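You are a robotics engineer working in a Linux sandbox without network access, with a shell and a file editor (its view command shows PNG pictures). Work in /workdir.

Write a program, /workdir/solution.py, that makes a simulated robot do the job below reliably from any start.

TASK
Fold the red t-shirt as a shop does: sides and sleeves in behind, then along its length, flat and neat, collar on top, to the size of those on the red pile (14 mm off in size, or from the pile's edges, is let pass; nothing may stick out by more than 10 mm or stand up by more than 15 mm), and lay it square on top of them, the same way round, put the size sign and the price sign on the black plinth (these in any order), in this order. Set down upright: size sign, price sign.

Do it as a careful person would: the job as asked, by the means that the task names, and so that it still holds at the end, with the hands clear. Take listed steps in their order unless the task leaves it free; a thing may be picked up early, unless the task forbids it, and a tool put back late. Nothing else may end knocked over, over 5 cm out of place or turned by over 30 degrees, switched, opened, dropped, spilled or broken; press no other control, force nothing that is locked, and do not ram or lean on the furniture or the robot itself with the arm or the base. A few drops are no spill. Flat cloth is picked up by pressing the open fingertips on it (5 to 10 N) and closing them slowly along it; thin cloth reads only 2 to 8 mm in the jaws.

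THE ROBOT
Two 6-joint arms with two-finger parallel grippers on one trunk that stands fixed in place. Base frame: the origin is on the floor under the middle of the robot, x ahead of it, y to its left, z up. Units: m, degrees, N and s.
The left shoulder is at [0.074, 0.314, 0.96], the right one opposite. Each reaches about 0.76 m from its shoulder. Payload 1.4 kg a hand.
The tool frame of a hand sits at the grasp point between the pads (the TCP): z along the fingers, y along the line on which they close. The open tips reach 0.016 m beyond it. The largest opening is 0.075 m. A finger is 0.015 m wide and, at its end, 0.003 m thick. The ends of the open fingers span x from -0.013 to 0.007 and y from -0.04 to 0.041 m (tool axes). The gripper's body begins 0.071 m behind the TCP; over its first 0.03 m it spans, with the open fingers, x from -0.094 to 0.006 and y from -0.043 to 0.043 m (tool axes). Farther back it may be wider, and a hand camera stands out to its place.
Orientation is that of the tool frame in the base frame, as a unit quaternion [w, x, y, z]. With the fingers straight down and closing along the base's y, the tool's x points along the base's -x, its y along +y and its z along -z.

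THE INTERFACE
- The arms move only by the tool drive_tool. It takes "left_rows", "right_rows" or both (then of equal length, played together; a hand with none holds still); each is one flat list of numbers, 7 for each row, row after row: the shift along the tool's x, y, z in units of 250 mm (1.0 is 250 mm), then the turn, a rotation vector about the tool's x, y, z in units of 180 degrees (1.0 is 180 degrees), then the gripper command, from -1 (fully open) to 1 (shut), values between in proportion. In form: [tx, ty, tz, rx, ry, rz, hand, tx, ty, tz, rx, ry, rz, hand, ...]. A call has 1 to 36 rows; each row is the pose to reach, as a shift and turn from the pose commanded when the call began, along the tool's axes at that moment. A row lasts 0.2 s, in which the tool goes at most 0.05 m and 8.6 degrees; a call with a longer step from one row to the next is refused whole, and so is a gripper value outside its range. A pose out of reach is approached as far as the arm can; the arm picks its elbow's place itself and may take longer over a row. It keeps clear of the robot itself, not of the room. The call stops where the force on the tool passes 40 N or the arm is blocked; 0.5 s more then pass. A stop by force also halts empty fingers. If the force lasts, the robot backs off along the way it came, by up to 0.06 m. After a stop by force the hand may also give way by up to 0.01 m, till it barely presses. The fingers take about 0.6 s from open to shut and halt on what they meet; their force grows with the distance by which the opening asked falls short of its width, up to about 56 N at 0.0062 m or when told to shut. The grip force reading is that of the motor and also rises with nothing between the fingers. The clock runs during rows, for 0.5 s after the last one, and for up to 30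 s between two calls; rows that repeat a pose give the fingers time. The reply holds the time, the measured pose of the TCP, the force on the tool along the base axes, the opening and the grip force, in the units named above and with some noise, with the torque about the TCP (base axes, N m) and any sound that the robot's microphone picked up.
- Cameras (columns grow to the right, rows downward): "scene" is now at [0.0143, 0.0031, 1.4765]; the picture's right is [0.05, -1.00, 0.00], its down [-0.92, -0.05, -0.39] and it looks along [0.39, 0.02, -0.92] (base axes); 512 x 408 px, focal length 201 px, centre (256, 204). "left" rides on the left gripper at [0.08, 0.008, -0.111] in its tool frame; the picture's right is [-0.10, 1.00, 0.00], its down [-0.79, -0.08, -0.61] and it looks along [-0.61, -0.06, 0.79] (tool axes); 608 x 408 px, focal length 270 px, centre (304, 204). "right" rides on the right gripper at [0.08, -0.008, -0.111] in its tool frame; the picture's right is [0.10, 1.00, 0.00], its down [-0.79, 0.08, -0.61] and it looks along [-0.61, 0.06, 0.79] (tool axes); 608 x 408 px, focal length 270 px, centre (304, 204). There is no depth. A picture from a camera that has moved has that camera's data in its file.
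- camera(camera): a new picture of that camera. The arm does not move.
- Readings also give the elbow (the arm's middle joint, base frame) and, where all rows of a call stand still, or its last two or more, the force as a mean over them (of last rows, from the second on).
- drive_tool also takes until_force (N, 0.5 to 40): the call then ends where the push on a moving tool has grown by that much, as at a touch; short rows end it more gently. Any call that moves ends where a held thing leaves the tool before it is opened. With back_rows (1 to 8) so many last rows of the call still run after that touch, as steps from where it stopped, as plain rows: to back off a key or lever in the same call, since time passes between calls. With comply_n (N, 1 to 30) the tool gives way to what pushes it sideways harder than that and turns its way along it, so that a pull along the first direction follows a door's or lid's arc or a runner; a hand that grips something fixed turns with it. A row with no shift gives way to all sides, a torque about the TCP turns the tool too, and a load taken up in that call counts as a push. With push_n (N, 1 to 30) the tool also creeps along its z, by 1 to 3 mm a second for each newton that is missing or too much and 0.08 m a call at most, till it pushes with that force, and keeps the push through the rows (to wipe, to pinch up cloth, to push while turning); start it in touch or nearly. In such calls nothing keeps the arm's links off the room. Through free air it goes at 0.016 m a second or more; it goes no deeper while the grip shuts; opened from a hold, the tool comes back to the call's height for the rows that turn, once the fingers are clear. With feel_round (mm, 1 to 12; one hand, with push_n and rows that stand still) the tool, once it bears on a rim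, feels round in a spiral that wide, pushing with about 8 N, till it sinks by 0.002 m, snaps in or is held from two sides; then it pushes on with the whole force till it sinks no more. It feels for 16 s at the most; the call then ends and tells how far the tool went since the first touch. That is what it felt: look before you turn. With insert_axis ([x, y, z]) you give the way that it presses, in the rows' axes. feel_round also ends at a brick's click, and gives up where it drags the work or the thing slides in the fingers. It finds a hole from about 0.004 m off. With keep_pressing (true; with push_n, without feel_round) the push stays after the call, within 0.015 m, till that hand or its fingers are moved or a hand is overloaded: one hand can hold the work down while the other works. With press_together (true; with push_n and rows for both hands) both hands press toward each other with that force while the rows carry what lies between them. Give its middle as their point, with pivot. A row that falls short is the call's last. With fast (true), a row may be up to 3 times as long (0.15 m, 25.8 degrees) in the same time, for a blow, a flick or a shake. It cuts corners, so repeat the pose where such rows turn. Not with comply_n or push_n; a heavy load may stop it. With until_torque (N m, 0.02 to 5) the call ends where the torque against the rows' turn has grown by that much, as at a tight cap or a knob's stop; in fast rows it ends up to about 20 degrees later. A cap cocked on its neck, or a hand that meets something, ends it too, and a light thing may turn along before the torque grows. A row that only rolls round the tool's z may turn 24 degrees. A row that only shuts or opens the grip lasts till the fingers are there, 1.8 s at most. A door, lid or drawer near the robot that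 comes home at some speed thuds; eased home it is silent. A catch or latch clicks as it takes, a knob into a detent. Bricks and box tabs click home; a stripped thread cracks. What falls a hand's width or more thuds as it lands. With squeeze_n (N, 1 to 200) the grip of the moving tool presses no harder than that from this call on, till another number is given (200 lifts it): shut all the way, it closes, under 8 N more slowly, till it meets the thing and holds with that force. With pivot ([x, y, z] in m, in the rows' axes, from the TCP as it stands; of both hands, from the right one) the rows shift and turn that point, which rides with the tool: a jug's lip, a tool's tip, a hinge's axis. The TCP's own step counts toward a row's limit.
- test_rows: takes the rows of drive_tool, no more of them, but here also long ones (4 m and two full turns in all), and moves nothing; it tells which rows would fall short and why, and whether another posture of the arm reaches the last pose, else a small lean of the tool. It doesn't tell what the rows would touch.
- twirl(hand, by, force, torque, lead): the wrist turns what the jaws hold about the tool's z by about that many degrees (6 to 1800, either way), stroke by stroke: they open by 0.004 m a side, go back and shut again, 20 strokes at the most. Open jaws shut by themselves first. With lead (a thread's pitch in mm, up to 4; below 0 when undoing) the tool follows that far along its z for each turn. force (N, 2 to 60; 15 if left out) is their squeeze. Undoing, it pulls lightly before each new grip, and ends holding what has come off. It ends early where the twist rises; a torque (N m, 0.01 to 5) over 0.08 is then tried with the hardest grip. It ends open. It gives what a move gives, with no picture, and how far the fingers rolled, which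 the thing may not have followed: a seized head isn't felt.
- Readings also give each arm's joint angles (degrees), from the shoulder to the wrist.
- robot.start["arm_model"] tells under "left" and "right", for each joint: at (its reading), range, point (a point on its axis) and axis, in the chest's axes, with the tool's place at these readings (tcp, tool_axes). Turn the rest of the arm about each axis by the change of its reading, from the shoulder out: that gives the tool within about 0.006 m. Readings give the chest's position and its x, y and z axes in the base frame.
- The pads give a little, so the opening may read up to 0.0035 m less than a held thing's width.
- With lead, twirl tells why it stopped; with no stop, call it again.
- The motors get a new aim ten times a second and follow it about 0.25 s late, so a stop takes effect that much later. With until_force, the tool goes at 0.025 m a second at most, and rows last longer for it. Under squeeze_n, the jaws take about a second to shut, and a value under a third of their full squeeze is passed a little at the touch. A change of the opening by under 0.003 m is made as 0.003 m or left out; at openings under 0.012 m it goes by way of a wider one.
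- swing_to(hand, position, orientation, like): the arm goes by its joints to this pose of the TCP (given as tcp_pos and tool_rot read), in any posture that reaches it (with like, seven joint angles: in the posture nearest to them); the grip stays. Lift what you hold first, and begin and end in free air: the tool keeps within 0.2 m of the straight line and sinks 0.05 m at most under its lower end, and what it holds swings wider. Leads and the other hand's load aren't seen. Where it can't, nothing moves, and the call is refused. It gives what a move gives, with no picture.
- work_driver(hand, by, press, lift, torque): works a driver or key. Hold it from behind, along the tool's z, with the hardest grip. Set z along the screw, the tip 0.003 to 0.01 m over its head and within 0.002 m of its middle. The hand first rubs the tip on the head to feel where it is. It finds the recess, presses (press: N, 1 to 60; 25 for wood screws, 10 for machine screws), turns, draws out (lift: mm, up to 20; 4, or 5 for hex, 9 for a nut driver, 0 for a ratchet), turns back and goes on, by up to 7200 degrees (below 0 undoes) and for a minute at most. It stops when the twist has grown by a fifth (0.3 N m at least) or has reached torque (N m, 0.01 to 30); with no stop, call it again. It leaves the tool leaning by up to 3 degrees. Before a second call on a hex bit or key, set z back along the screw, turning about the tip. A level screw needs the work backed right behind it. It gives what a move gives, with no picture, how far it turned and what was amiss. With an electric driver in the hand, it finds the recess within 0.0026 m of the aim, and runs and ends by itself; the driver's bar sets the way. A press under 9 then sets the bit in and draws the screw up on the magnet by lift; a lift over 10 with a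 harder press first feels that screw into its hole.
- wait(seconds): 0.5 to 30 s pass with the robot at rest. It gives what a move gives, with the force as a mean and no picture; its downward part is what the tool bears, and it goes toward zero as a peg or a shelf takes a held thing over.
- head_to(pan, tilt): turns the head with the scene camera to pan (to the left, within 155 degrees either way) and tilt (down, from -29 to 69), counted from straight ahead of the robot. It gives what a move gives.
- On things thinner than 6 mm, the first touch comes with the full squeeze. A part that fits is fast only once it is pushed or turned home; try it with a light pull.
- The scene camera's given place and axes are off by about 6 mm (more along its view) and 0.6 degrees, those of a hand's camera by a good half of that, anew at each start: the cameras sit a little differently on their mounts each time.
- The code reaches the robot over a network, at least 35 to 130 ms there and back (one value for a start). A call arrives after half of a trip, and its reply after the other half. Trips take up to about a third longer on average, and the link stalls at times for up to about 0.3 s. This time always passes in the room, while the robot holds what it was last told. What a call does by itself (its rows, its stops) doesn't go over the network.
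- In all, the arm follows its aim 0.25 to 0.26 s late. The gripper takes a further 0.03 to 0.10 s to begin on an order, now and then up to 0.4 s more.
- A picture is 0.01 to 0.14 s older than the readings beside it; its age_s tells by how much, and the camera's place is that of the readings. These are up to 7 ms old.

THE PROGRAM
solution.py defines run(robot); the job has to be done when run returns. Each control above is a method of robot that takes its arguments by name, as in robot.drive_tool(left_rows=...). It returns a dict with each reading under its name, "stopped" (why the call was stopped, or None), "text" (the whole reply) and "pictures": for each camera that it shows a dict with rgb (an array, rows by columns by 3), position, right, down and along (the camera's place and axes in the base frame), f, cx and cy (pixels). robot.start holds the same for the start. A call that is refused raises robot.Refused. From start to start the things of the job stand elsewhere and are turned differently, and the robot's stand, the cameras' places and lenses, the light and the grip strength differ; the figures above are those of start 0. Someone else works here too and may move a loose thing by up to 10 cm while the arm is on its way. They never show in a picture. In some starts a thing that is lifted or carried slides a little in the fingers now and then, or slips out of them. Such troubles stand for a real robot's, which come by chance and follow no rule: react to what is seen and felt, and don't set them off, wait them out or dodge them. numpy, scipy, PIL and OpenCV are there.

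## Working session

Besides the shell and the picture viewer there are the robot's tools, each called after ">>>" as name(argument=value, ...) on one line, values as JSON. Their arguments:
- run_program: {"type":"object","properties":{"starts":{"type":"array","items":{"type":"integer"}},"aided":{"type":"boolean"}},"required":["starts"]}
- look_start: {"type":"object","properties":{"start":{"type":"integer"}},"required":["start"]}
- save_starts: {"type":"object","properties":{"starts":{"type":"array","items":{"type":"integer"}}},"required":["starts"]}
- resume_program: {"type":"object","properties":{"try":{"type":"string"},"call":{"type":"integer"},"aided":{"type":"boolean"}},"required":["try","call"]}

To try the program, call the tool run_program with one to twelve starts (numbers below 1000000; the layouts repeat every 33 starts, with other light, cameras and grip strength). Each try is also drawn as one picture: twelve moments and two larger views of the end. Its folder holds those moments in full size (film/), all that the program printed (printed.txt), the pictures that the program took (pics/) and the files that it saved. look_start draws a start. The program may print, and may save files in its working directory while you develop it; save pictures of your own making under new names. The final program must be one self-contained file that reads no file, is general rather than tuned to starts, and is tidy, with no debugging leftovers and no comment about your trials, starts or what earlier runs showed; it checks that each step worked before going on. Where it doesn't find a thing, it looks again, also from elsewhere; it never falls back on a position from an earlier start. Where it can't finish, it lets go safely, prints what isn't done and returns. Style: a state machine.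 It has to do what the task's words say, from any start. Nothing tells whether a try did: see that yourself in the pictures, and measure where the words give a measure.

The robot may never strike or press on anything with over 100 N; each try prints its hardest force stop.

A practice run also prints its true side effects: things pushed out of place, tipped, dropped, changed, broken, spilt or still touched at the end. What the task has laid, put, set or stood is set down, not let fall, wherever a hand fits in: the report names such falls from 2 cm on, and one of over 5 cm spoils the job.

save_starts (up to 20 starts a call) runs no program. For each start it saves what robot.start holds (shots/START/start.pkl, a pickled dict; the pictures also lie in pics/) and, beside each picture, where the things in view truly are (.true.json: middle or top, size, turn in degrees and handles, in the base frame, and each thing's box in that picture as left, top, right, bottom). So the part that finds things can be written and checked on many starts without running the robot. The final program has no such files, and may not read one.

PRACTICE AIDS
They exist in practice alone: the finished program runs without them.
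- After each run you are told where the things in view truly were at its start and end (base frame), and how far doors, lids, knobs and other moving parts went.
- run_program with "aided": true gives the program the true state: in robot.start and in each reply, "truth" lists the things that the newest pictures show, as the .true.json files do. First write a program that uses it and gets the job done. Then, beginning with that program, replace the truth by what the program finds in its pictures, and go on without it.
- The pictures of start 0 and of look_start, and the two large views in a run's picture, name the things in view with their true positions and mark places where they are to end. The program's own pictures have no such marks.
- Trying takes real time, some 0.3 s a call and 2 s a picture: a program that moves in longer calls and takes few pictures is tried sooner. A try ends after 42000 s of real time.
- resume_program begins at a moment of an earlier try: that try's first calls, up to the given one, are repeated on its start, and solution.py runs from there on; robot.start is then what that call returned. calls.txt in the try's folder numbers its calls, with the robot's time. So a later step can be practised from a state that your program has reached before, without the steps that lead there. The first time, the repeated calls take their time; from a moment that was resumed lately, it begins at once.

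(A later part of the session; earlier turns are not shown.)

```bash
cd /workdir && wc -l src/*.py && cat dev/e36.py && cat dev/b.sh && cat dev/e26.py && ls runs | tail -5
```

```text
  228 src/a_geom.py
  194 src/b_view.py
  126 src/b_view2.py
  132 src/c_cal.py
  172 src/d_arms.py
  281 src/e_cloth.py
  103 src/e_pile.py
  115 src/f_signs.py
  329 src/g_job.py
 1680 total
def setup(job):
    def loop(j):
        for k in range(4):
            name=SIGN_NAMES[k%2]
            try:
                signs=j.find_signs()
                goals=j.free_places(np.arange(0.3,0.56,0.03),np.arange(0.36,0.66,0.03),(0,90,180,270),signs,name)
                goals.sort(key=lambda g:-g.frame.distance(signs[name].frame))
                j.bring_sign('left',name,signs,goals)
            except Failed as e:
                print(k,e); j.let_go(); j.arms.shot('scene'); truths('place_signs')
        raise Stop()
    BEFORE['centre_shirt']=loop
#!/bin/sh
cd /workdir; cat src/[a-x]_*.py dev/dbg.py "$@" > solution.py; python3 -m py_compile solution.py && echo built
def setup(job):
    def laid(j):
        if not getattr(j,'judged',0): j.judged=1; measure(j.arms,j.pile,'laid',z=0.045,side=False); truths('end')
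    def fin(j):
        if j.judged==1: j.judged=2; measure(j.arms,j.pile,'final',z=0.045); truths('end')
    BEFORE['return_pile']=laid; BEFORE['place_signs']=fin
    BEFORE['stack']=lambda j: measure(j.arms,j.shirt,'pk',hand='left',side=False)
079_start2295
079_start2343
079_start2350
079_start2357
079_start2364
```

```bash
cd /workdir && cat src/f_signs.py
```

```text
# ---------------------------------------------------------------- handling the signs

SIGN_GRIP, SIGN_HOVER = 0.013, 0.08  # heights of the fingertips at a sign and over it
OVER_TABLE, OVER_PLINTH = 0.012, PLINTH_TOP + 0.02  # heights of a carried sign
SIGN_SQUEEZE, FULL_SQUEEZE = 30, 200


class SignGrip:
    """A grip from above, with the hand turned by `heading` against the sign and leaning ahead by `tilt`."""

    def __init__(self, hand, heading, tilt):
        self.hand, self.heading, self.tilt = hand, heading, tilt
        self.span = SIGN_SIZE[0] if heading % 180 else SIGN_SIZE[1]
        self.opening = min(self.span + 0.03, FULL_OPEN)

    def pose(self, frame, height):
        rot = attitude(frame.yaw + self.heading, self.tilt)
        return frame.at(0, 0, height + SIGN_GRIP + 0.008) + 0.008 * rot[:, 2], rot

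    def possible(self, frame, height, blocks):
        """Whether the hand can be at a sign there, with its fingers and its camera clear of the blocks."""
        tip, rot = self.pose(frame, height)
        return reachable(self.hand, tip, rot, 0.016) and keeps_clear(tip, rot, self.opening, blocks)

    def hover(self, frame, base):
        tip, rot = self.pose(frame, base + SIGN_HOVER - SIGN_GRIP)
        return tip, lean_to_reach(self.hand, tip, rot, most=30)


def sign_route(grip, sign, goal, table, blocks):
    """Frames and heights for a way round the blocks.

    The way is low, and the jaws close along it if they can, so that a sign that sinks in them neither falls nor tips.
    """
    def posed(place, yaw, period=360):
        radial = bearing(place - arm_base(grip.hand))
        return Frame(place, radial + wrap(yaw + grip.heading - radial, period) - grip.heading)

    def leg(one, other):
        yaw = posed((one.origin + other.origin) / 2, bearing(other.origin - one.origin) + 90 - grip.heading, 180).yaw
        return Frame(one.origin, yaw), Frame(other.origin, yaw)

    def through(*stations):
        route = []
        for frame in [start] + [f for one, other in zip(stations, stations[1:]) for f in one.way_to(other)[1:]]:
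            foot = hull(frame.world(SIGN_FOOT))
            gaps = [(gap(foot, block.outline), block.top > PLINTH_TOP) for block in blocks]
            height = OVER_PLINTH if any(room < 0.045 and not tall for room, tall in gaps) else OVER_TABLE
            if (inside(foot, table).min() < 0.01 or any(room < 0.008 and tall for room, tall in gaps)
                    or not grip.possible(frame, height, blocks)):
                return None
            route.append((frame, height))
        return route

    start, end = (posed(block.frame.origin, block.frame.yaw) for block in (sign, goal))
    middle = start.towards(end, 0.5)
    for step in sorted(itertools.product(np.arange(-0.15, 0.16, 0.05), repeat=2), key=np.linalg.norm):
        via = Frame(middle.origin[:2] + step, middle.yaw)
        first, second = leg(start, via), leg(via, end)
        route = (through(start, *first, *second, end) or through(start, first[1], *second, end)
                 or through(start, via, end))
        if route:
            return route
    return None


def plan_sign(hand, sign, goals, table, blocks):
    """The easiest grip with which the hand can bring the sign to one of the goals, that goal, and the route."""
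    grips = [SignGrip(hand, heading, tilt) for heading in (0, 90, 180, 270) for tilt in range(0, 46, 5)]
    for grip in sorted(grips, key=lambda grip: grip.tilt + (22 if grip.heading % 180 else 0)):
        if grip.possible(sign.frame, sign.base, blocks):
            for goal in [goal for goal in goals if grip.possible(goal.frame, goal.base, blocks)][:4]:
                route = sign_route(grip, sign, goal, table, blocks)
                if route:
                    return grip, goal, route
    raise Failed(f"the {hand} hand has no way to move the sign")


def take_sign(arms, view, table, sign, grip):
    """Grips the sign, beginning over it, where the hand had this view of it."""
    hand = grip.hand
    tip, rot = grip.pose(sign.frame, sign.base)
    arms.move(hand, tip + 0.04 * UP, rot, opening=grip.opening, speed=0.08)
    arms.trim(hand, tip + 0.04 * UP, 0.003)
    if sign_contrast(arms.look(hand), table, sign) < 0.4 * sign_contrast(view, table, sign):
        raise Failed("the sign is no longer under the fingers")
    if not arms.shift({hand: -0.04 * UP}, speed=0.06) or arms.tip(hand)[0][2] > tip[2] + 0.007:
        arms.rise([hand], sign.base + SIGN_HOVER, speed=0.08)
        raise Failed("the hand was stopped on its way down to the sign")
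    arms.grip([hand], 0, 6, squeeze_n=SIGN_SQUEEZE)
    if abs(arms.width(hand) - grip.span) > 0.006:
        raise Failed("the fingers did not catch the sign")


def move_sign(arms, sign, grip, goal, route):
    """Lifts the gripped sign, carries it along the route and sets it down."""
    hand = grip.hand
    held = arms.tip(hand)[0] - grip.pose(sign.frame, sign.base)[0]
    path = [grip.pose(frame, height + held[2]) for frame, height in route]
    if not arms.move(hand, *path[0], speed=0.05):
        raise Failed("the sign did not come up")
    arms.trim(hand, path[0][0], 0.003)
    droop = arms.target(hand)[0][2] - arms.tip(hand)[0][2]
    if (not arms.follow({hand: [(tip + droop * UP, rot) for tip, rot in path[1:]]}, speed=0.12)
            or abs(arms.width(hand) - grip.span) > 0.006):
        raise Failed("the sign did not come along")
    for most in (route[-1][1] - goal.base + 0.003, 0.004, 0.004):
        height = arms.tip(hand)[0][2]
        left, pressed = height - grip.pose(goal.frame, goal.base + held[2])[0][2], height - arms.target(hand)[0][2]
        if left < 0.0015 or pressed > 0.006:
            break
        arms.shift({hand: -min(left + 0.001, most) * UP}, speed=0.03)
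    arms.follow({hand: [arms.target(hand)] * 4}, opening=grip.opening, squeeze_n=FULL_SQUEEZE)
    arms.rise([hand], goal.base + SIGN_HOVER, speed=0.08)
```

```bash
cd /workdir && cat src/a_geom.py src/b_view.py
```

```text
"""Folds the red t-shirt, lays it on the red pile and stands the two signs on the black plinth.

The hands and cameras are first calibrated on the open shirt. It takes both hands to lay the folded shirt down flat, so
the pile is slid to where both reach it, and back afterwards. The state machine is the class Job at the end.
"""

import copy
import itertools

import cv2
import numpy as np
from scipy import ndimage, optimize, spatial
from scipy.spatial.transform import Rotation

# ---------------------------------------------------------------- geometry

HANDS = ("left", "right")
SIGN = {"left": 1, "right": -1}
UP = np.array([0.0, 0.0, 1.0])
TABLE = 0.74  # height of the table top in the calibrated frame
TIP = np.array([0.003, 0.0, 0.016])  # middle of the fingertips, tool frame
FULL_OPEN = 0.075
HAND_CAMERA = np.array([0.08, 0.0, -0.111])
HAND_BULK = np.array([*itertools.product((-0.094, -0.044, 0.006), (-0.055, 0, 0.055), (-0.071, -0.1)),
                      *itertools.product((0.055, 0.08, 0.105), (-0.025, 0, 0.025), (-0.086, -0.111, -0.136))])
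FINGER_SECTIONS = ((0.016, 0, 0.006), (-0.01, -0.02, 0.012), (-0.04, -0.042, 0.022))  # z, least x and thickness
UPPER_ARM, FOREARM, WRIST, HAND, FINGER_OFFSET = 0.264, 0.2522, 0.074, 0.1663, 0.044
ELBOW_OFFSET = 13.76
JOINT_RANGES = (147, 117, 174, 88, 87, 118)
SAFE_RANGES = (140, 112, 168, 81, 75, 113)  # these leave room for what the calibration adds


class Failed(Exception):
    """A step did not work."""


def vec(*values):
    return np.array(values, float)


def unit(v):
    return v / np.linalg.norm(v)


def wrap(angle, period=360):
    return (angle + period / 2) % period - period / 2


def bearing(v):
    return np.degrees(np.arctan2(v[1], v[0]))


def turn(axis, degrees):
    return Rotation.from_euler(axis, degrees, degrees=True).as_matrix()


def exp_turn(rotvec):
    return Rotation.from_rotvec(rotvec).as_matrix()


def log_turn(matrix):
    return Rotation.from_matrix(matrix).as_rotvec()


def attitude(yaw, tilt=0.0, side=0.0):
    """Fingers down and closing across the heading `yaw`, leaning ahead by `tilt` and to the left by `side`."""
    return turn("z", yaw) @ turn("y", -tilt) @ turn("x", side) @ np.diag([-1.0, 1.0, -1.0])


class Frame:
    """A place and a heading on the table: u runs along the heading, v to its left."""

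    def __init__(self, origin, yaw):
        self.origin = vec(origin[0], origin[1], TABLE)
        self.yaw = yaw
        self.axes = turn("z", yaw)

    def at(self, u, v, z=0.0):
        return self.origin + self.axes @ vec(u, v, z)

    def local(self, points):
        return (np.asarray(points)[..., :2] - self.origin[:2]) @ self.axes[:2, :2]

    def world(self, points):
        return np.asarray(points) @ self.axes[:2, :2].T + self.origin[:2]

    def moved(self, u, v, yaw=0.0):
        return Frame(self.at(u, v), self.yaw + yaw)

    def towards(self, other, share):
        return Frame(self.origin + (other.origin - self.origin) * share, self.yaw + (other.yaw - self.yaw) * share)

    def distance(self, other):
        return np.linalg.norm(other.origin - self.origin)

    def way_to(self, other):
        """The frames from this one to the other, in small steps."""
        count = int(max(self.distance(other) / 0.02, abs(other.yaw - self.yaw) / 6)) + 2
        return [self.towards(other, share) for share in np.linspace(0, 1, count)]


def arm_base(hand):
    return vec(0.06, 0.3 * SIGN[hand], 0.9602)


class Posture:
    """The arm's elbow-up posture for a pose of the TCP."""

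    def __init__(self, hand, pos, rot):
        self.pos, self.rot, self.base = pos, rot, arm_base(hand)
        fingers = rot[:, 2]
        self.cuff = pos - HAND * fingers - FINGER_OFFSET * rot[:, 0]
        swing = bearing(self.cuff - self.base)
        out, self.across, _ = turn("z", swing).T
        pitch = np.arctan2(fingers[2], fingers @ out)
        link = out * np.cos(pitch) + UP * np.sin(pitch)
        self.wrist = self.cuff - WRIST * link
        self.shoulder = self.base + 0.02 * out
        ahead, above = (self.wrist - self.shoulder) @ out, self.wrist[2] - self.shoulder[2]
        span = np.hypot(ahead, above)
        bend = np.arccos(np.clip((span**2 - UPPER_ARM**2 - FOREARM**2) / (2 * UPPER_ARM * FOREARM), -1, 1))
        rise = np.arctan2(above, ahead) + np.arctan2(FOREARM * np.sin(bend), UPPER_ARM + FOREARM * np.cos(bend))
        self.elbow = self.shoulder + UPPER_ARM * (out * np.cos(rise) + UP * np.sin(rise))
        self.pivot = np.cross(self.across, link)
        roll = np.arctan2(rot[:, 0] @ np.cross(fingers, self.pivot), rot[:, 0] @ self.pivot)
        sway = np.arcsin(np.clip(fingers @ self.across, -1, 1))
        lean, fold = 90 - np.degrees(rise), np.degrees(bend) + ELBOW_OFFSET
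        self.joints = vec(swing, lean, fold, 90 - lean - fold - np.degrees(pitch), np.degrees(sway), np.degrees(roll))
        self.slack = UPPER_ARM + FOREARM - span

    def reachable(self, slack, ranges=SAFE_RANGES):
        return self.slack >= slack and bool(np.all(np.abs(self.joints) <= ranges))

    def error_model(self):
        """How the true pose (shift, turn) follows from joint offsets, sag under gravity and a shift of the base."""
        axes = np.array([UP, self.across, self.across, self.across, -self.pivot, self.rot[:, 2]])
        points = np.array([self.base, self.shoulder, self.elbow, self.wrist, self.cuff, self.cuff])
        jacobian = np.vstack([np.cross(axes, self.pos - points).T, axes.T])
        centres = [(self.shoulder + self.elbow) / 2, (self.elbow + self.wrist) / 2, (self.wrist + self.cuff) / 2,
                   self.cuff + 0.06 * self.rot[:, 2]]
        masses = (1.3, 1.0, 0.45, 1.1)
        load = [sum(m * axes[j] @ np.cross(c - points[j], -9.8 * UP) for c, m in zip(centres[j - 1:], masses[j - 1:]))
                for j in range(1, 5)]
        return np.hstack([jacobian, jacobian[:, 1:5] * load / (10, 5, 1, 0.3), np.eye(6)[:, :3]])


def forward(hand, joints):
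    """The pose of the TCP for the joint angles of a Posture."""
    swing, lean, fold, pitch, sway, roll = joints
    rot = turn("z", swing)
    pos = arm_base(hand) + 0.02 * rot[:, 0]
    for angle, length in ((lean, UPPER_ARM), (fold - ELBOW_OFFSET, FOREARM), (pitch + ELBOW_OFFSET, WRIST)):
        rot = rot @ turn("y", angle)
        pos = pos + length * rot[:, 2]
    rot = rot @ turn("x", -sway) @ turn("z", roll)
    return pos + rot @ vec(FINGER_OFFSET, 0, HAND), rot


def reachable(hand, tip, rot, slack):
    return Posture(hand, tip - rot @ TIP, rot).reachable(slack)


def lean_to_reach(hand, tip, rot, axis=None, most=50, slack=0.014):
    """`rot` leaned as little as needed to reach `tip`: about `axis`, or else straight away from the shoulder."""
    away = np.cross(unit((tip - arm_base(hand)) * (1, 1, 0)), UP)
    axis = away if axis is None else axis * np.sign(axis @ away)
    for angle in np.radians(np.arange(0, most + 0.1, 0.5)):
        leaned = exp_turn(axis * angle) @ rot
        if reachable(hand, tip, leaned, slack):
            return leaned
    raise Failed(f"the {hand} hand can't reach {np.round(tip, 2)}")


def least_tilt(hand, tip, yaw, slack=0.016):
    for tilt in range(48):
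        if reachable(hand, tip, attitude(yaw, tilt), slack):
            return tilt
    raise Failed(f"the {hand} hand can't reach {np.round(tip, 2)}")


def mirrored(half, other_half=None):
    """A closed outline from its left half, which is given in millimetres."""
    return np.vstack([half, np.multiply(half if other_half is None else other_half, (1, -1))[::-1]]) / 1000


def hull(points):
    return points[spatial.ConvexHull(points).vertices[::-1]]


def inside(points, polygon):
    """How deep the points lie within a convex polygon whose corners run clockwise."""
    sides = np.roll(polygon, -1, 0) - polygon
    normals = sides[:, ::-1] * (1, -1) / np.linalg.norm(sides, axis=1, keepdims=True)
    return (points[..., :2] @ normals.T - (polygon * normals).sum(1)).min(-1)


def gap(one, other):
    """The room between two convex polygons, below zero where they overlap."""
    return -inside(np.zeros(2), hull((one[:, None] - other).reshape(-1, 2)))


class Block:
    """A thing that stands on the table, or `base` over it."""

    def __init__(self, frame, polygon, top, base=0.0):
        self.frame, self.top, self.base = frame, top, base
        self.outline = hull(frame.world(polygon))


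def keeps_clear(tip, rot, opening, blocks):
    """Whether the hand's body and camera are clear of the table, and they and the fingers clear of the blocks."""
    fingers = [(x, y * (opening / 2 + thickness), z)
               for z, back, thickness in FINGER_SECTIONS for x in (back, 0.008) for y in (-1, 1)]
    points = tip + (np.vstack([HAND_BULK, fingers]) - TIP) @ rot.T
    hits = ((inside(points, block.outline) > -0.006) & (points[:, 2] < TABLE + block.top + 0.006) for block in blocks)
    return points[:len(HAND_BULK), 2].min() > TABLE + 0.008 and not any(hit.any() for hit in hits)


def polygon_offsets(points, polygon):
    """Each point's signed offset from the nearest side of a polygon, that side's normal, and the distance."""
    sides = np.roll(polygon, -1, 0) - polygon
    rel = points[:, None] - polygon
    rel = rel - np.clip((rel * sides).sum(-1) / (sides**2).sum(-1), 0, 1)[..., None] * sides
    nearest = np.linalg.norm(rel, axis=-1).argmin(1)
    rel = rel[np.arange(len(points)), nearest]
    normals = (sides[:, ::-1] * (-1, 1) / np.linalg.norm(sides, axis=1, keepdims=True))[nearest]
    return (rel * normals).sum(1), normals, np.linalg.norm(rel, axis=1)


# ---------------------------------------------------------------- pictures

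class View:
    """A picture and the pose of its camera."""

    def __init__(self, picture):
        self.rgb = np.ascontiguousarray(picture["rgb"])
        self.origin = np.array(picture["position"], float)
        axes = np.column_stack([picture["right"], picture["down"], picture["along"]])
        self.axes = Rotation.from_matrix(axes).as_matrix()
        self.focal = picture["f"]
        self.centre = vec(picture["cx"], picture["cy"]) - 0.5

    def corrected(self, mount, error=np.zeros(6), about=np.zeros(3)):
        """The view with its carrier moved by `error` about a point, and the camera moved by `mount` on it."""
        view = copy.copy(self)
        twist = exp_turn(error[3:])
        axes = twist @ self.axes
        view.origin = about + error[:3] + twist @ (self.origin - about) + axes @ mount[:3]
        view.axes = axes @ exp_turn(mount[3:])
        return view

    def without(self, frame, polygon, top):
        """The view with a thing on the table blacked out."""
        view = copy.copy(self)
        view.rgb = self.rgb.copy()
        for height in np.linspace(0, top, 5):
            outline = np.round(self.project(np.array([frame.at(*p, height) for p in polygon]))).astype(np.int32)
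            cv2.fillPoly(view.rgb, [outline], 0)
            cv2.polylines(view.rgb, [outline], True, 0, 3)
        return view

    def project(self, points):
        local = (points - self.origin) @ self.axes
        return self.centre + self.focal * local[..., :2] / np.maximum(local[..., 2:], 1e-6)

    def rays(self, pixels):
        plane = (np.asarray(pixels, float) - self.centre) / self.focal
        return np.concatenate([plane, np.ones_like(plane[..., :1])], -1) @ self.axes.T

    def lift(self, pixels, height):
        """The points at `height` over the table that the pixels show."""
        rays = self.rays(pixels)
        return self.origin + rays * (TABLE + height - self.origin[2]) / np.minimum(rays[..., 2:], -1e-3)

    def pixels(self):
        return np.moveaxis(np.indices(self.rgb.shape[:2])[::-1], 0, -1)

    def ground(self, height):
        return self.lift(self.pixels(), height)

    def sample(self, image, points):
        pixels = self.project(points).astype(np.float32)
        return cv2.remap(image, pixels[..., 0], pixels[..., 1], cv2.INTER_LINEAR)

    def redness(self):
        rgb = self.rgb.astype(np.float32)
        return (rgb[..., 0] - rgb[..., 1]) / (rgb[..., 0] + rgb[..., 1] + 10)

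    def red_mask(self):
        """Red cloth; the yellow sign is told from it by its lack of blue."""
        rgb = cv2.GaussianBlur(self.rgb, (0, 0), 0.7).astype(np.float32)
        red, green, blue = np.moveaxis(rgb, -1, 0)
        return ((red - green) / (red + green + 10) > 0.25) & (green - blue < red - green)

    def cloth_mask(self):
        """Red cloth with its print, which may reach to the collar."""
        red = self.red_mask()
        return ndimage.binary_fill_holes(red | ndimage.binary_closing(red, np.ones((1, 11))))

    def cloth_edges(self):
        """The border between red cloth and the bare table, to a fraction of a pixel."""
        redness, mask = self.redness(), self.red_mask()
        contours = cv2.findContours(mask.astype(np.uint8), cv2.RETR_EXTERNAL, cv2.CHAIN_APPROX_NONE)[0]
        pixels = np.vstack([np.zeros((0, 2), int)] + [c[:, 0] for c in contours if len(c) > 60])
        smooth = cv2.GaussianBlur(redness, (0, 0), 1.2)
        inward = np.column_stack([cv2.Sobel(smooth, cv2.CV_32F, *d)[pixels[:, 1], pixels[:, 0]]
                                  for d in ((1, 0), (0, 1))])
        inward /= np.linalg.norm(inward, axis=1, keepdims=True) + 1e-9
        line = (pixels[:, None] + np.arange(-5, 5.1, 0.25)[:, None] * inward[:, None]).T[::-1]
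        profile = ndimage.map_coordinates(redness, line, order=1, cval=np.nan)
        bright = ndimage.map_coordinates(self.rgb[..., 0].astype(np.float32), line, order=1)
        low, high = profile[:6].mean(0), profile[-6:].mean(0)
        shift = 5.125 - 0.25 * np.clip((profile - low) / (high - low + 1e-6), 0, 1).sum(0)
        good = (high - low > 0.2) & (np.abs(shift) < 2.5) & (bright[:6].mean(0) > 0.8 * bright[-6:].mean(0))
        return (pixels + shift[:, None] * inward)[good]


def table_grid(step, height, xs=(0.1, 0.9), ys=(-0.8, 0.8)):
    x, y = np.meshgrid(np.arange(*xs, step), np.arange(*ys, step), indexing="ij")
    return np.stack([x, y, np.full_like(x, TABLE + height)], -1)


# Outlines of the t-shirt. They begin at the hem, whose middle is the origin; u runs to the collar.
COLLAR = [(344.4, 54.5), (354.5, 45.7), (345.8, 29.5), (342, 16), (341, 1)]
OPEN_SIDE = [(0, 134.6), (205.6, 133.8), (191, 170), (265, 214), (275, 200), (296.3, 162), (318.3, 114.5)] + COLLAR
FOLDED_SIDE = [(0, 70), (100, 74), (270, 75), (334, 74)] + COLLAR
SHIRT, HALF_FOLDED, STRIP = mirrored(OPEN_SIDE), mirrored(FOLDED_SIDE, OPEN_SIDE), mirrored(FOLDED_SIDE)
HEM_CORNER, _, CUFF_LOW, CUFF_TOP, _, _, SHOULDER = SHIRT[:7]
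CLOTH, FOLD_EDGE = 0.002, 0.005  # how high the outermost line of a flat edge and of a fold lies


def off_cuffs(local):
    return (np.abs(local[:, 1]) < 0.165) | (local[:, 0] > 0.264)


def off_lower_sides(local):
    return (local[:, 0] > 0.15) | (np.abs(local[:, 1]) < 0.04)


def fit_outline(points, frame, polygon, keep=None, scales=(0.01, 0.005, 0.002, 0.002)):
    """Moves `frame` till its polygon lies on the points; also gives how many of them lie on it."""
    for scale in np.repeat(scales, 3):
        local = frame.local(points)
        offset, normal, distance = polygon_offsets(local, polygon)
        weight = (distance < 5 * scale) / (1 + (offset / scale) ** 2) * (keep(local) if keep else 1)
        rows = np.column_stack([normal, normal[:, 1] * local[:, 0] - normal[:, 0] * local[:, 1]])
        step = np.linalg.solve(rows.T @ (rows * weight[:, None]) + np.diag([0.1, 0.1, 0.001]),
                               rows.T @ (weight * offset))
        frame = frame.moved(step[0], step[1], np.degrees(step[2]))
    return frame, int((distance < 0.004).sum())


def match_outline(view, mask, polygon, height, yaws):
    """Where on the table the polygon covers the mask best, and how well."""
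    step = 0.005
    middle = (polygon.min(0) + polygon.max(0)) / 2
    half = int(np.linalg.norm(polygon - middle, axis=1).max() / step) + 6
    grid = table_grid(step, height, xs=(0.0, 1.0))
    seen = view.sample(mask.astype(np.float32), grid)
    best = (0.0, None)
    for yaw in yaws:
        shape = np.zeros((2 * half + 1,) * 2, np.uint8)
        corners = Frame((0, 0), yaw).world(polygon - middle) / step + half
        cv2.fillPoly(shape, [np.round(corners[:, ::-1]).astype(np.int32)], 1)
        kernel = 2.0 * shape - cv2.dilate(shape, np.ones((7, 7)))
        score = cv2.filter2D(seen, -1, kernel.astype(np.float32) / shape.sum(), borderType=cv2.BORDER_CONSTANT)
        if score.max() > best[0]:
            best = (score.max(), Frame(grid[np.unravel_index(score.argmax(), score.shape)], yaw).moved(*-middle))
    return best


def find_open_shirt(view):
    """The frame of the open shirt: origin in the middle of the hem, heading to the collar."""
    score, frame = match_outline(view, view.red_mask(), SHIRT, CLOTH, range(-45, 46, 3))
    if score < 0.75:
        raise Failed("no open red t-shirt in view")
    return fit_outline(view.lift(view.cloth_edges(), CLOTH), frame, SHIRT, off_cuffs)[0]


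# Outlines, around their middles, of the pile and of the t-shirt when it is folded into a package.
WIDTH, LENGTH = 0.163, 0.178
PILE = mirrored([(-90, 55), (-81, 68), (-35, 76), (35, 77), (57, 74), (68, 57), (78, 41), (70, 22)])
PACKAGE = mirrored([(-89, 75), (-40, 80), (20, 78), (73, 70), (81, 44)])
PILE_TOP, PACKAGE_TOP, STACK_TOP = 0.04, 0.024, 0.06


def red_blobs(view):
    """Masks of the red things on the table that are about as large as a folded shirt."""
    labels, count = ndimage.label(view.cloth_mask())
    seen = view.sample(labels.astype(np.float32), table_grid(0.005, 0.02))
    return [labels == k for k in range(1, count + 1) if 0.5 < (seen == k).sum() * 0.005**2 / (WIDTH * LENGTH) < 1.7]


def block_edges(view, frame, polygon, top):
    """The border of a rounded block; on the sides that face the camera it is the foot, on the others the top."""
    pixels = view.cloth_edges()
    local = frame.local(view.lift(pixels, top / 2))
    _, normals, distance = polygon_offsets(local, polygon)
    facing = ((frame.local(view.origin) - local) * normals).sum(1) > 0
    return view.lift(pixels, np.where(facing, 0.008, top - 0.008)[:, None])[distance < 0.03]


def print_place(view, frame, top):
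    """How far ahead of a folded shirt's middle its print lies: below zero if the collar is ahead."""
    local = frame.local(view.ground(top)[view.cloth_mask() & ~view.red_mask()])
    ahead = local[np.abs(local).max(1, initial=0) < LENGTH / 2, 0]
    return ahead.mean() if len(ahead) > 20 else np.inf


def find_block(view, polygon, top, near=None):
    """The frame of a folded shirt or a pile with its collar ahead, the one nearest to `near`."""
    found, yaws = [], (near.yaw if near else 0) + np.arange(-42, 43, 3)
    for blob in red_blobs(view):
        score, frame = match_outline(view, blob, polygon * 1.05, top / 2, yaws)
        if score > 0.6 and print_place(view, frame, top) < (0.04 if near else 0):
            found.append((score, frame))
    if not found:
        raise Failed("no folded red t-shirt in view")
    frame = max(found, key=lambda match: match[0] if near is None else -match[1].distance(near))[1]
    for _ in range(4):
        frame = fit_outline(block_edges(view, frame, polygon, top), frame, polygon, scales=(0.008, 0.004))[0]
    return frame
```

```bash
cd /workdir && cat src/b_view2.py src/c_cal.py src/d_arms.py
```

```text
SIGN_SIZE = vec(0.052, 0.026, 0.042)
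SIGN_NAMES = ("size sign", "price sign")  # the white one and the yellow one
CORNERS = np.array([(-1, 1), (1, 1), (1, -1), (-1, -1)])
SIGN_FOOT = CORNERS * SIGN_SIZE[:2] / 2
PLINTH, PLINTH_TOP = CORNERS * (0.035, 0.092), 0.015
MID_TABLE = CORNERS * (0.22, 0.5) + (0.55, 0)


def tints(view, table):
    """How blue, how warm and how light each pixel is, next to the wood of the table."""
    red, green, blue = np.moveaxis(cv2.GaussianBlur(view.rgb.astype(np.float32), (0, 0), 0.6) + 4, -1, 0)
    wood = (inside(view.ground(0), table) > 0) & ~view.red_mask()
    if wood.sum() < 2000:
        raise Failed("the table is not in view")
    wood &= green > 0.6 * np.percentile(green[wood], 90)
    return [tint / np.median(tint[wood]) for tint in (blue / green, red / green, green)]


def find_table(view):
    """The outline of the table top, a little inside its edges."""
    blue, warm, light = tints(view, MID_TABLE)
    leeway = 1 + 6 * np.clip(light - 1.1, 0, 0.25)  # gloss makes the wood both lighter and paler
    wood = (np.abs(blue - 1) < 0.07 * leeway) & (np.abs(warm - 1) < 0.05 * leeway) & (light > 0.5)
    labels, count = ndimage.label(ndimage.binary_opening(wood, np.ones((5, 5))))
    if not count:
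        raise Failed("the table is not in view")
    top = ndimage.binary_erosion(labels == np.bincount(labels[labels > 0]).argmax())
    return hull(cv2.boxPoints(cv2.minAreaRect(view.ground(0)[top, :2].astype(np.float32))).astype(float))


def find_plinth(view, table):
    dark = (tints(view, table)[2] < 0.45) & ~view.red_mask() & (inside(view.ground(0), table) > 0)
    score, frame = match_outline(view, dark, PLINTH, PLINTH_TOP / 2, range(-30, 31, 3))
    if score < 0.6:
        raise Failed("the black plinth is not in view")
    return frame


def sign_block(frame, base=0.0):
    return Block(frame, SIGN_FOOT, base + SIGN_SIZE[2], base)


def sign_colour(view, table, white):
    """How white, or else how yellow, each pixel over the table is, from 0 to 1."""
    blue, _, light = tints(view, table)
    free = inside(view.ground(0), table) > 0
    if not white:
        return np.clip((0.9 - blue) / 0.3, 0, 1) * np.clip((light - 0.3) / 0.2, 0, 1) * free
    free &= ~ndimage.binary_dilation(ndimage.binary_fill_holes(view.red_mask()))
    gloss, window = 0, (min(int(0.15 * view.focal / (view.origin[2] - TABLE)), 81),) * 2
    for _ in range(4):
        wood = (free & (np.abs(blue - 1 - gloss) < 0.07) & (light > 0.5)).astype(np.float32)
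        gloss = cv2.blur((blue - 1) * wood, window) / (cv2.blur(wood, window) + 0.02)
    whiteness = (blue - 1.02 - gloss) / (0.14 - 0.4 * gloss)
    return np.clip(whiteness, 0, 1) * np.clip((light - 0.45) / 0.2, 0, 1) * free


def draw_sign(view, frame, base, size, pixels):
    """The share of each pixel that the top of a box of this size would cover, and the share of its sides."""
    faces = [view.project(np.array([frame.at(*corner, base + z) for corner in CORNERS * size[:2] / 2]))
             for z in (0, size[2])]
    blur = 2 * (pixels[0, 1, 0] - pixels[0, 0, 0])
    whole, top = (np.clip(0.5 + inside(pixels, hull(p)) / blur, 0, 1) for p in (np.vstack(faces), faces[1]))
    return top, whole - top


def fit_sign(view, table, plinth, name, size, level=0.6):
    """The misfit and the place of the box of this size, on the table or the plinth, that looks most like the sign."""
    white = name == SIGN_NAMES[0]
    colour = sign_colour(view, table, white)
    labels, _ = ndimage.label(ndimage.binary_opening(colour > level, np.ones((3, 3))))
    places = view.ground(0.6 * size[2])

    def drawn(pose, base, pixels, seen):
        """The sign as it would look; the sides of the white one take on more or less of the tint of the wood."""
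        top, sides = draw_sign(view, Frame(pose[:2], pose[2] * 1000), base, size, pixels)
        return top + sides * (np.clip((sides * (seen - top)).sum() / ((sides**2).sum() + 1), 0, 1) if white else 1)

    best = (0.25, None)
    for label, box in enumerate(ndimage.find_objects(labels), 1):
        own = labels[box] == label
        blob = places[box][own, :2]
        if not 0.025 < np.ptp(blob, axis=0).max() < 0.15:
            continue
        base = PLINTH_TOP * (inside(plinth.local(blob.mean(0)), PLINTH) > 0)
        margin = sum(own.shape) // 5 + 2
        step = margin // 8 + 1
        window = tuple(slice(max(s.start - margin, 0), s.stop + margin, step) for s in box)
        pixels, seen = view.pixels()[window], cv2.blur(colour, (2 * step - 1,) * 2)[window]
        seen = np.minimum(seen / np.percentile(colour[box][own], 80), 1)
        for yaw in (0, 0.06, 0.12):
            fit = optimize.least_squares(lambda pose: (drawn(pose, base, pixels, seen) - seen).ravel(),
                                         np.r_[blob.mean(0), yaw], x_scale=0.01, max_nfev=40)
            shape = drawn(fit.x, base, pixels, seen)
            misfit = 2 * fit.cost / (shape**2).sum().clip(1)
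            if misfit < best[0] and shape[1:-1, 1:-1].sum() > 0.97 * shape.sum():
                best = (misfit, sign_block(Frame(fit.x[:2], wrap(fit.x[2] * 1000, 180)), base))
    return best


def find_sign(view, table, plinth, name):
    """A sign; its frame is in its middle and heads along it. In glare it takes other levels to tell it from wood."""
    fits = []
    for level in (0.6, 0.95, 0.35):
        fits.append(fit_sign(view, table, plinth, name, SIGN_SIZE, level))
        if fits[-1][0] < 0.13:
            break
    sign = min(fits, key=lambda fit: fit[0])[1]
    if sign is None:
        raise Failed(f"the {name} is not in view, or not upright")
    return sign


def sign_contrast(view, table, sign):
    """How much the tint differs from that of the wood all over the place where the sign's top should be."""
    places = np.array([[sign.frame.at(*corner, sign.top) for corner in SIGN_FOOT / 2]])
    return np.abs(view.sample(tints(view, table)[0], places) - 1).min()


def stands_upright(view, table, plinth, name):
    """Whether a close view shows the sign on its foot rather than on its end or its face."""
    upright, *tipped = (fit_sign(view, table, plinth, name, SIGN_SIZE[order])[0]
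                        for order in ([0, 1, 2], [2, 1, 0], [0, 2, 1]))
    return upright < 1.6 * min(tipped) + 0.01

# ---------------------------------------------------------------- calibration

ARM_MEAN = np.r_[0, -0.02, 0.005, 0, 0, 0, 0.014, 0.004, 0.008, 0.003, 0, 0, 0]
ARM_SPREAD = np.r_[0.012, 0.012, 0.012, 0.04, 0.04, 0.06, 0.006, 0.005, 0.005, 0.003, 0.003, 0.003, 0.006]
MOUNT_SPREAD = np.r_[0.004, 0.004, 0.006, 0.006, 0.006, 0.006]
FINGER_ENDS = np.array([(0.006, -0.039, 0.0155), (0.006, 0.039, 0.0155)])


def mount_model(view, about):
    """How a camera's shift and turn on its mount move the view, as a shift of `about` and a turn."""
    return np.block([[view.axes, np.cross(view.axes.T, about - view.origin).T], [np.zeros((3, 3)), view.axes]])


def survey_poses(hand, shirt, count):
    """Poses from which the hand's camera sees the shirt, chosen to show the arm's errors best."""
    rng = np.random.default_rng(0)
    candidates = []
    for _ in range(1500):
        rot = attitude(rng.uniform(-130, 130), rng.uniform(-15, 45), rng.uniform(-30, 30))
        aim = shirt.at(rng.uniform(0.08, 0.22), rng.uniform(-0.06, 0.06))
        pos = aim - rot @ (vec(-0.35, 0, 0.94) * rng.uniform(0.2, 0.34) + HAND_CAMERA)
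        posture = Posture(hand, pos, rot)
        if posture.reachable(0.02) and pos[2] > TABLE + 0.12 and min(pos[0], posture.cuff[0]) > 0.24:
            candidates.append((posture, posture.error_model() / vec(2, 2, 2, 8, 8, 8)[:, None] * 1000))
    if len(candidates) < count:
        raise Failed(f"the {hand} hand can't get a view of the t-shirt")
    known, chosen = np.diag(ARM_SPREAD**-2), []
    for _ in range(count):
        gains = [np.linalg.slogdet(known + model.T @ model)[1] for _, model in candidates]
        posture, model = candidates.pop(int(np.argmax(gains)))
        known += model.T @ model
        chosen.append(posture)
    return sorted(chosen, key=lambda posture: posture.joints[5] * -SIGN[hand])


def find_finger_ends(views, expected):
    """The pixels of the open fingers' ends: the top of what stays dark in all the views."""
    still = np.percentile([view.rgb.max(-1) for view in views], 85, axis=0)
    found = []
    for column, row in np.round(expected).astype(int):
        patch = still[row - 30:row + 40, column - 25:column + 26]
        labels, _ = ndimage.label(patch < (patch.min() + np.median(patch[:10])) / 2)
        rows, columns = np.nonzero(labels == np.bincount(labels[labels > 0]).argmax())
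        found.append((column - 25 + columns[rows <= rows.min() + 1].mean(), row - 30 + rows.min() - 0.5))
    return np.array(found)


class Calibration:
    """Where hands and cameras truly are, given the readings."""

    def __init__(self):
        self.arm = {hand: ARM_MEAN.copy() for hand in HANDS}
        self.mount = {camera: np.zeros(6) for camera in HANDS + ("scene",)}

    def error(self, hand, pos, rot):
        return Posture(hand, pos, rot).error_model() @ self.arm[hand]

    def to_true(self, hand, pos, rot):
        error = self.error(hand, pos, rot)
        return pos + error[:3], exp_turn(error[3:]) @ rot

    def to_read(self, hand, pos, rot):
        read = pos, rot
        for _ in range(3):
            error = self.error(hand, *read)
            read = pos - error[:3], exp_turn(-error[3:]) @ rot
        return read

    def view(self, camera, view, pose):
        if camera == "scene":
            return view.corrected(self.mount[camera])
        return view.corrected(self.mount[camera], self.error(camera, *pose), pose[0])

    def fit(self, shots, shirt):
        """Adjusts all errors till every shot (camera, view, pose) shows the open shirt in one place.

        Gives the shirt's frame and the share of each shot's edge points that fit.
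        """
        blocks = [self.arm["left"], self.mount["left"], self.arm["right"], self.mount["right"], self.mount["scene"]]
        columns = {"left": np.arange(19), "right": np.arange(19, 38), "scene": np.arange(38, 44)}
        mean = np.r_[ARM_MEAN, np.zeros(6), ARM_MEAN, np.zeros(12)]
        spread = np.r_[ARM_SPREAD, MOUNT_SPREAD, ARM_SPREAD, MOUNT_SPREAD, 0.015, 0.015, 0.02, 0.012, 0.012, 0.012]
        edges = [view.cloth_edges() for _, view, _ in shots]
        edges = [e[::len(e) // 250 + 1] for e in edges]
        fingers = {}
        for hand in HANDS:
            own = [shot for shot in shots if shot[0] == hand]
            _, view, (pos, rot) = own[0]
            ends = pos + FINGER_ENDS @ rot.T
            fingers[hand] = view, ends, find_finger_ends([shot[1] for shot in own], view.project(ends))

        for scale in (20, 15, 10, 6, 4, 2, 1.5, 1, 0.7, 0.7, 0.7, 0.7):
            normal = np.diag(np.r_[spread**-2, 1, 1, 1])
            pull = np.r_[(mean - np.concatenate(blocks)) / spread**2, 0, 0, 0]
            shares = []
            for (camera, raw, pose), pixels in zip(shots, edges):
                view = self.view(camera, raw, pose)
                points = view.lift(pixels, CLOTH)
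                local = shirt.local(points)
                offset, outward, distance = polygon_offsets(local, SHIRT)
                rays = points - view.origin
                slope = outward @ shirt.axes[:, :2].T
                slope[:, 2] = -(slope * rays).sum(1) / rays[:, 2]
                about = view.origin if pose is None else pose[0]
                model = mount_model(view, about)
                if pose is not None:
                    model = np.hstack([Posture(camera, *pose).error_model(), model])
                rows = np.zeros((len(points), 47))
                rows[:, columns[camera]] = np.hstack([slope, np.cross(points - about, slope)]) @ model
                rows[:, 44:] = np.column_stack([-outward, outward[:, 0] * local[:, 1] - outward[:, 1] * local[:, 0]])
                per_metre = view.focal / (rays @ view.axes[:, 2]) / np.linalg.norm(slope, axis=1)
                near = (distance < 0.04) & off_cuffs(local)
                weight = 0.1 * near * per_metre**2 / (1 + (offset * per_metre / scale) ** 2)
                normal += rows.T @ (rows * weight[:, None])
                pull -= rows.T @ (weight * offset)
                shares.append((distance < 0.004).sum() / max(near.sum(), 30))
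            for hand, (raw, ends, pixels) in fingers.items():
                miss = (raw.corrected(self.mount[hand]).project(ends) - pixels).ravel()
                rows = np.zeros((4, 47))
                for k, nudge in enumerate(np.eye(6) * 1e-4):
                    nudged = (raw.corrected(self.mount[hand] + nudge).project(ends) - pixels).ravel()
                    rows[:, columns[hand][13 + k]] = (nudged - miss) / 1e-4
                weight = 1 / (1 + (np.abs(miss).max() / (3 * scale + 3)) ** 2)
                normal += weight * rows.T @ rows
                pull -= weight * rows.T @ miss
            step = np.linalg.solve(normal, pull)
            for block, change in zip(blocks, np.split(step, (13, 19, 32, 38, 44))):
                block += change
            shirt = shirt.moved(step[44], step[45], np.degrees(step[46]))
        return shirt, np.array(shares)


# ---------------------------------------------------------------- arms

ROW_SECONDS, ROW_SHIFT, ROW_TURN, MAX_ROWS = 0.2, 0.045, 7.5, 36
PARK = vec(65, 15, 85, 78, 0, 0)


class Arms:
    """Moves the fingertips in the calibrated frame."""

    def __init__(self, robot):
        self.robot = robot
        self.calibration = Calibration()
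        self.reading = robot.wait(seconds=0.5)
        self.aim = {hand: self.read_pose(hand) for hand in HANDS}
        self.opening = {hand: self.width(hand) for hand in HANDS}

    def read_pose(self, hand):
        w, x, y, z = self.reading[hand + "_tool_rot"]
        return np.array(self.reading[hand + "_tcp_pos"], float), Rotation.from_quat([x, y, z, w]).as_matrix()

    def width(self, hand):
        return self.reading[hand + "_gripper_width"]

    def tip(self, hand, pose=None):
        """Where the fingertips are, and the tool's attitude."""
        pos, rot = self.calibration.to_true(hand, *(pose or self.read_pose(hand)))
        return pos + rot @ TIP, rot

    def target(self, hand):
        """Where the fingertips were last sent."""
        return self.tip(hand, self.aim[hand])

    def shot(self, camera):
        view = View(self.robot.camera(camera=camera)["pictures"][camera])
        return camera, view, None if camera == "scene" else self.read_pose(camera)

    def look(self, camera):
        return self.calibration.view(*self.shot(camera))

    def turn_head(self, pan, tilt):
        self.reading = self.robot.head_to(pan=pan, tilt=tilt)

    def play(self, rows, **options):
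        """Plays each hand's rows of (position, attitude, opening), given as the readings count them."""
        for first in range(0, len(next(iter(rows.values()))), MAX_ROWS):
            arguments = {}
            for hand, own in rows.items():
                part, (start, axes) = own[first:first + MAX_ROWS], self.aim[hand]
                arguments[hand + "_rows"] = np.concatenate(
                    [np.r_[(pos - start) @ axes / 0.25, log_turn(axes.T @ rot) / np.pi,
                           np.clip(1 - 2 * opening / FULL_OPEN, -1, 1)] for pos, rot, opening in part]).tolist()
                self.aim[hand], self.opening[hand] = part[-1][:2], part[-1][2]
            self.reading = self.robot.drive_tool(**arguments, **options)
            if self.reading["stopped"] or not all(self.arrived(hand) for hand in rows):
                self.aim.update({hand: self.read_pose(hand) for hand in rows})
                return False
        return True

    def arrived(self, hand):
        """Whether the hand is near its aim, after some time to catch up."""
        for _ in range(3):
            (pos, rot), (aim, axes) = self.read_pose(hand), self.aim[hand]
            if np.linalg.norm(pos - aim) < 0.045 and np.linalg.norm(log_turn(rot.T @ axes)) < 0.25:
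                return True
            self.reading = self.robot.wait(seconds=0.5)
        return False

    def follow(self, paths, opening=None, speed=0.15, **options):
        """Takes each hand's fingertips straight through poses of (tip, attitude); the opening changes on the way."""
        stations = {hand: [self.aim[hand]] + [self.calibration.to_read(hand, tip - rot @ TIP, rot) for tip, rot in path]
                    for hand, path in paths.items()}
        legs = {hand: [(pos, rot, to - pos, log_turn(rot.T @ to_rot)) for (pos, rot), (to, to_rot) in zip(own, own[1:])]
                for hand, own in stations.items()}
        counts = np.ceil(np.max([[max(np.linalg.norm(shift) / min(speed * ROW_SECONDS, ROW_SHIFT),
                                      np.degrees(np.linalg.norm(twist)) / ROW_TURN, 1) for _, _, shift, twist in own]
                                 for own in legs.values()], axis=0))
        rows = {}
        for hand, own in legs.items():
            poses = [(pos + shift * f, rot @ exp_turn(twist * f))
                     for (pos, rot, shift, twist), count in zip(own, counts) for f in np.arange(1, count + 1) / count]
            first = self.opening[hand]
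            openings = np.linspace(first, first if opening is None else opening, len(poses) + 1)[1:]
            rows[hand] = [(*pose, width) for pose, width in zip(poses, openings)]
        return self.play(rows, **options)

    def move(self, hand, tip, rot=None, **options):
        return self.follow({hand: [(tip, self.target(hand)[1] if rot is None else rot)]}, **options)

    def shift(self, steps, **options):
        """Moves each hand by its step, leaning it where the arm is too short."""
        paths = {}
        for hand, step in steps.items():
            tip, rot = self.target(hand)
            tips = [tip + step * f for f in np.linspace(0, 1, int(np.linalg.norm(step) / 0.03) + 2)[1:]]
            paths[hand] = [(t, lean_to_reach(hand, t, rot)) for t in tips]
        longest = max(map(len, paths.values()))
        return self.follow({hand: path + path[-1:] * (longest - len(path)) for hand, path in paths.items()}, **options)

    def trim(self, hand, tip, within=0.0015, **options):
        """Takes out what the soft joints fall short of `tip`."""
        for _ in range(3):
            miss = tip - self.tip(hand)[0]
            if np.linalg.norm(miss) < within:
                break
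            self.move(hand, self.target(hand)[0] + np.clip(miss, -0.006, 0.006), **options)

    def catch_up(self, hands):
        """Brings fingertips that trail on the table to their aim: goes beyond it by as much, and back."""
        paths = {}
        for hand in hands:
            aim, rot = self.target(hand)
            beyond = aim + np.clip(aim - self.tip(hand)[0], -0.025, 0.025) * (1, 1, 0)
            paths[hand] = [(beyond, lean_to_reach(hand, beyond, rot, slack=0.008))] * 3 + [(aim, rot)]
        return self.follow(paths, speed=0.07)

    def bear_down(self, hands, force):
        """Presses on the table with about this force, which follows from how far the soft arm gives."""
        for _ in range(3):
            steps = {}
            for hand in hands:
                tip, aim = self.tip(hand)[0], self.target(hand)[0]
                stiffness = np.interp(np.linalg.norm((tip - arm_base(hand))[:2]), (0.35, 0.6), (2300, 900))
                steps[hand] = np.clip(tip[2] - aim[2] - force / stiffness, -0.005, 0.005)
            if max(map(abs, steps.values())) < 0.0015:
                break
            self.follow({hand: [(self.target(hand)[0] + step * UP, self.target(hand)[1])]
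                         for hand, step in steps.items()})

    def grip(self, hands, opening, rows=1, **options):
        return self.play({hand: [(*self.aim[hand], opening)] * rows for hand in hands}, **options)

    def height(self, hand):
        return self.tip(hand)[0][2] - TABLE

    def rise(self, hands, height, **options):
        """Lifts the fingertips to `height` over the table."""
        return self.shift({hand: UP * max(height - self.height(hand), 0) for hand in hands}, **options)

    def swing(self, hand, joints, opening=None):
        """Goes to a posture by the joints, keeping above the things on the table."""
        start = Posture(hand, *self.aim[hand]).joints
        ends = [self.aim[hand][0][2], forward(hand, joints)[0][2]]
        for count in range(2, 200):
            fractions = np.linspace(0, 1, count)
            poses = []
            for f in (fractions + 0.5 - 0.5 * np.cos(np.pi * fractions)) / 2:
                posture = start + (joints - start) * f
                while forward(hand, posture)[0][2] < min(min(ends) + 0.1 * np.sin(np.pi * f), TABLE + 0.16) - 0.002:
                    posture[1] -= 0.25
                poses.append(forward(hand, posture))
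            if all(np.linalg.norm(a[0] - b[0]) < ROW_SHIFT and np.degrees(np.linalg.norm(log_turn(a[1].T @ b[1])))
                   < ROW_TURN for a, b in zip(poses, poses[1:])):
                break
        opening = self.opening[hand] if opening is None else opening
        if not self.play({hand: [(*pose, opening) for pose in poses[1:]]}):
            raise Failed(f"the {hand} arm was stopped on its way")

    def travel(self, hand, tip, rot, opening=None):
        posture = Posture(hand, *self.calibration.to_read(hand, tip - rot @ TIP, rot))
        if not posture.reachable(0.005, JOINT_RANGES):
            raise Failed(f"the {hand} hand can't reach {np.round(tip, 2)}")
        self.swing(hand, posture.joints, opening)

    def park(self, hand):
        """Takes the hand aside. There it hangs free, so it shows whether the robot has the same aim as the program."""
        for _ in range(3):
            self.swing(hand, PARK * (SIGN[hand], 1, 1, 1, 1, 1))
            if np.linalg.norm(self.read_pose(hand)[0] - self.aim[hand][0]) < 0.008:
                break
            self.aim[hand] = self.read_pose(hand)
```

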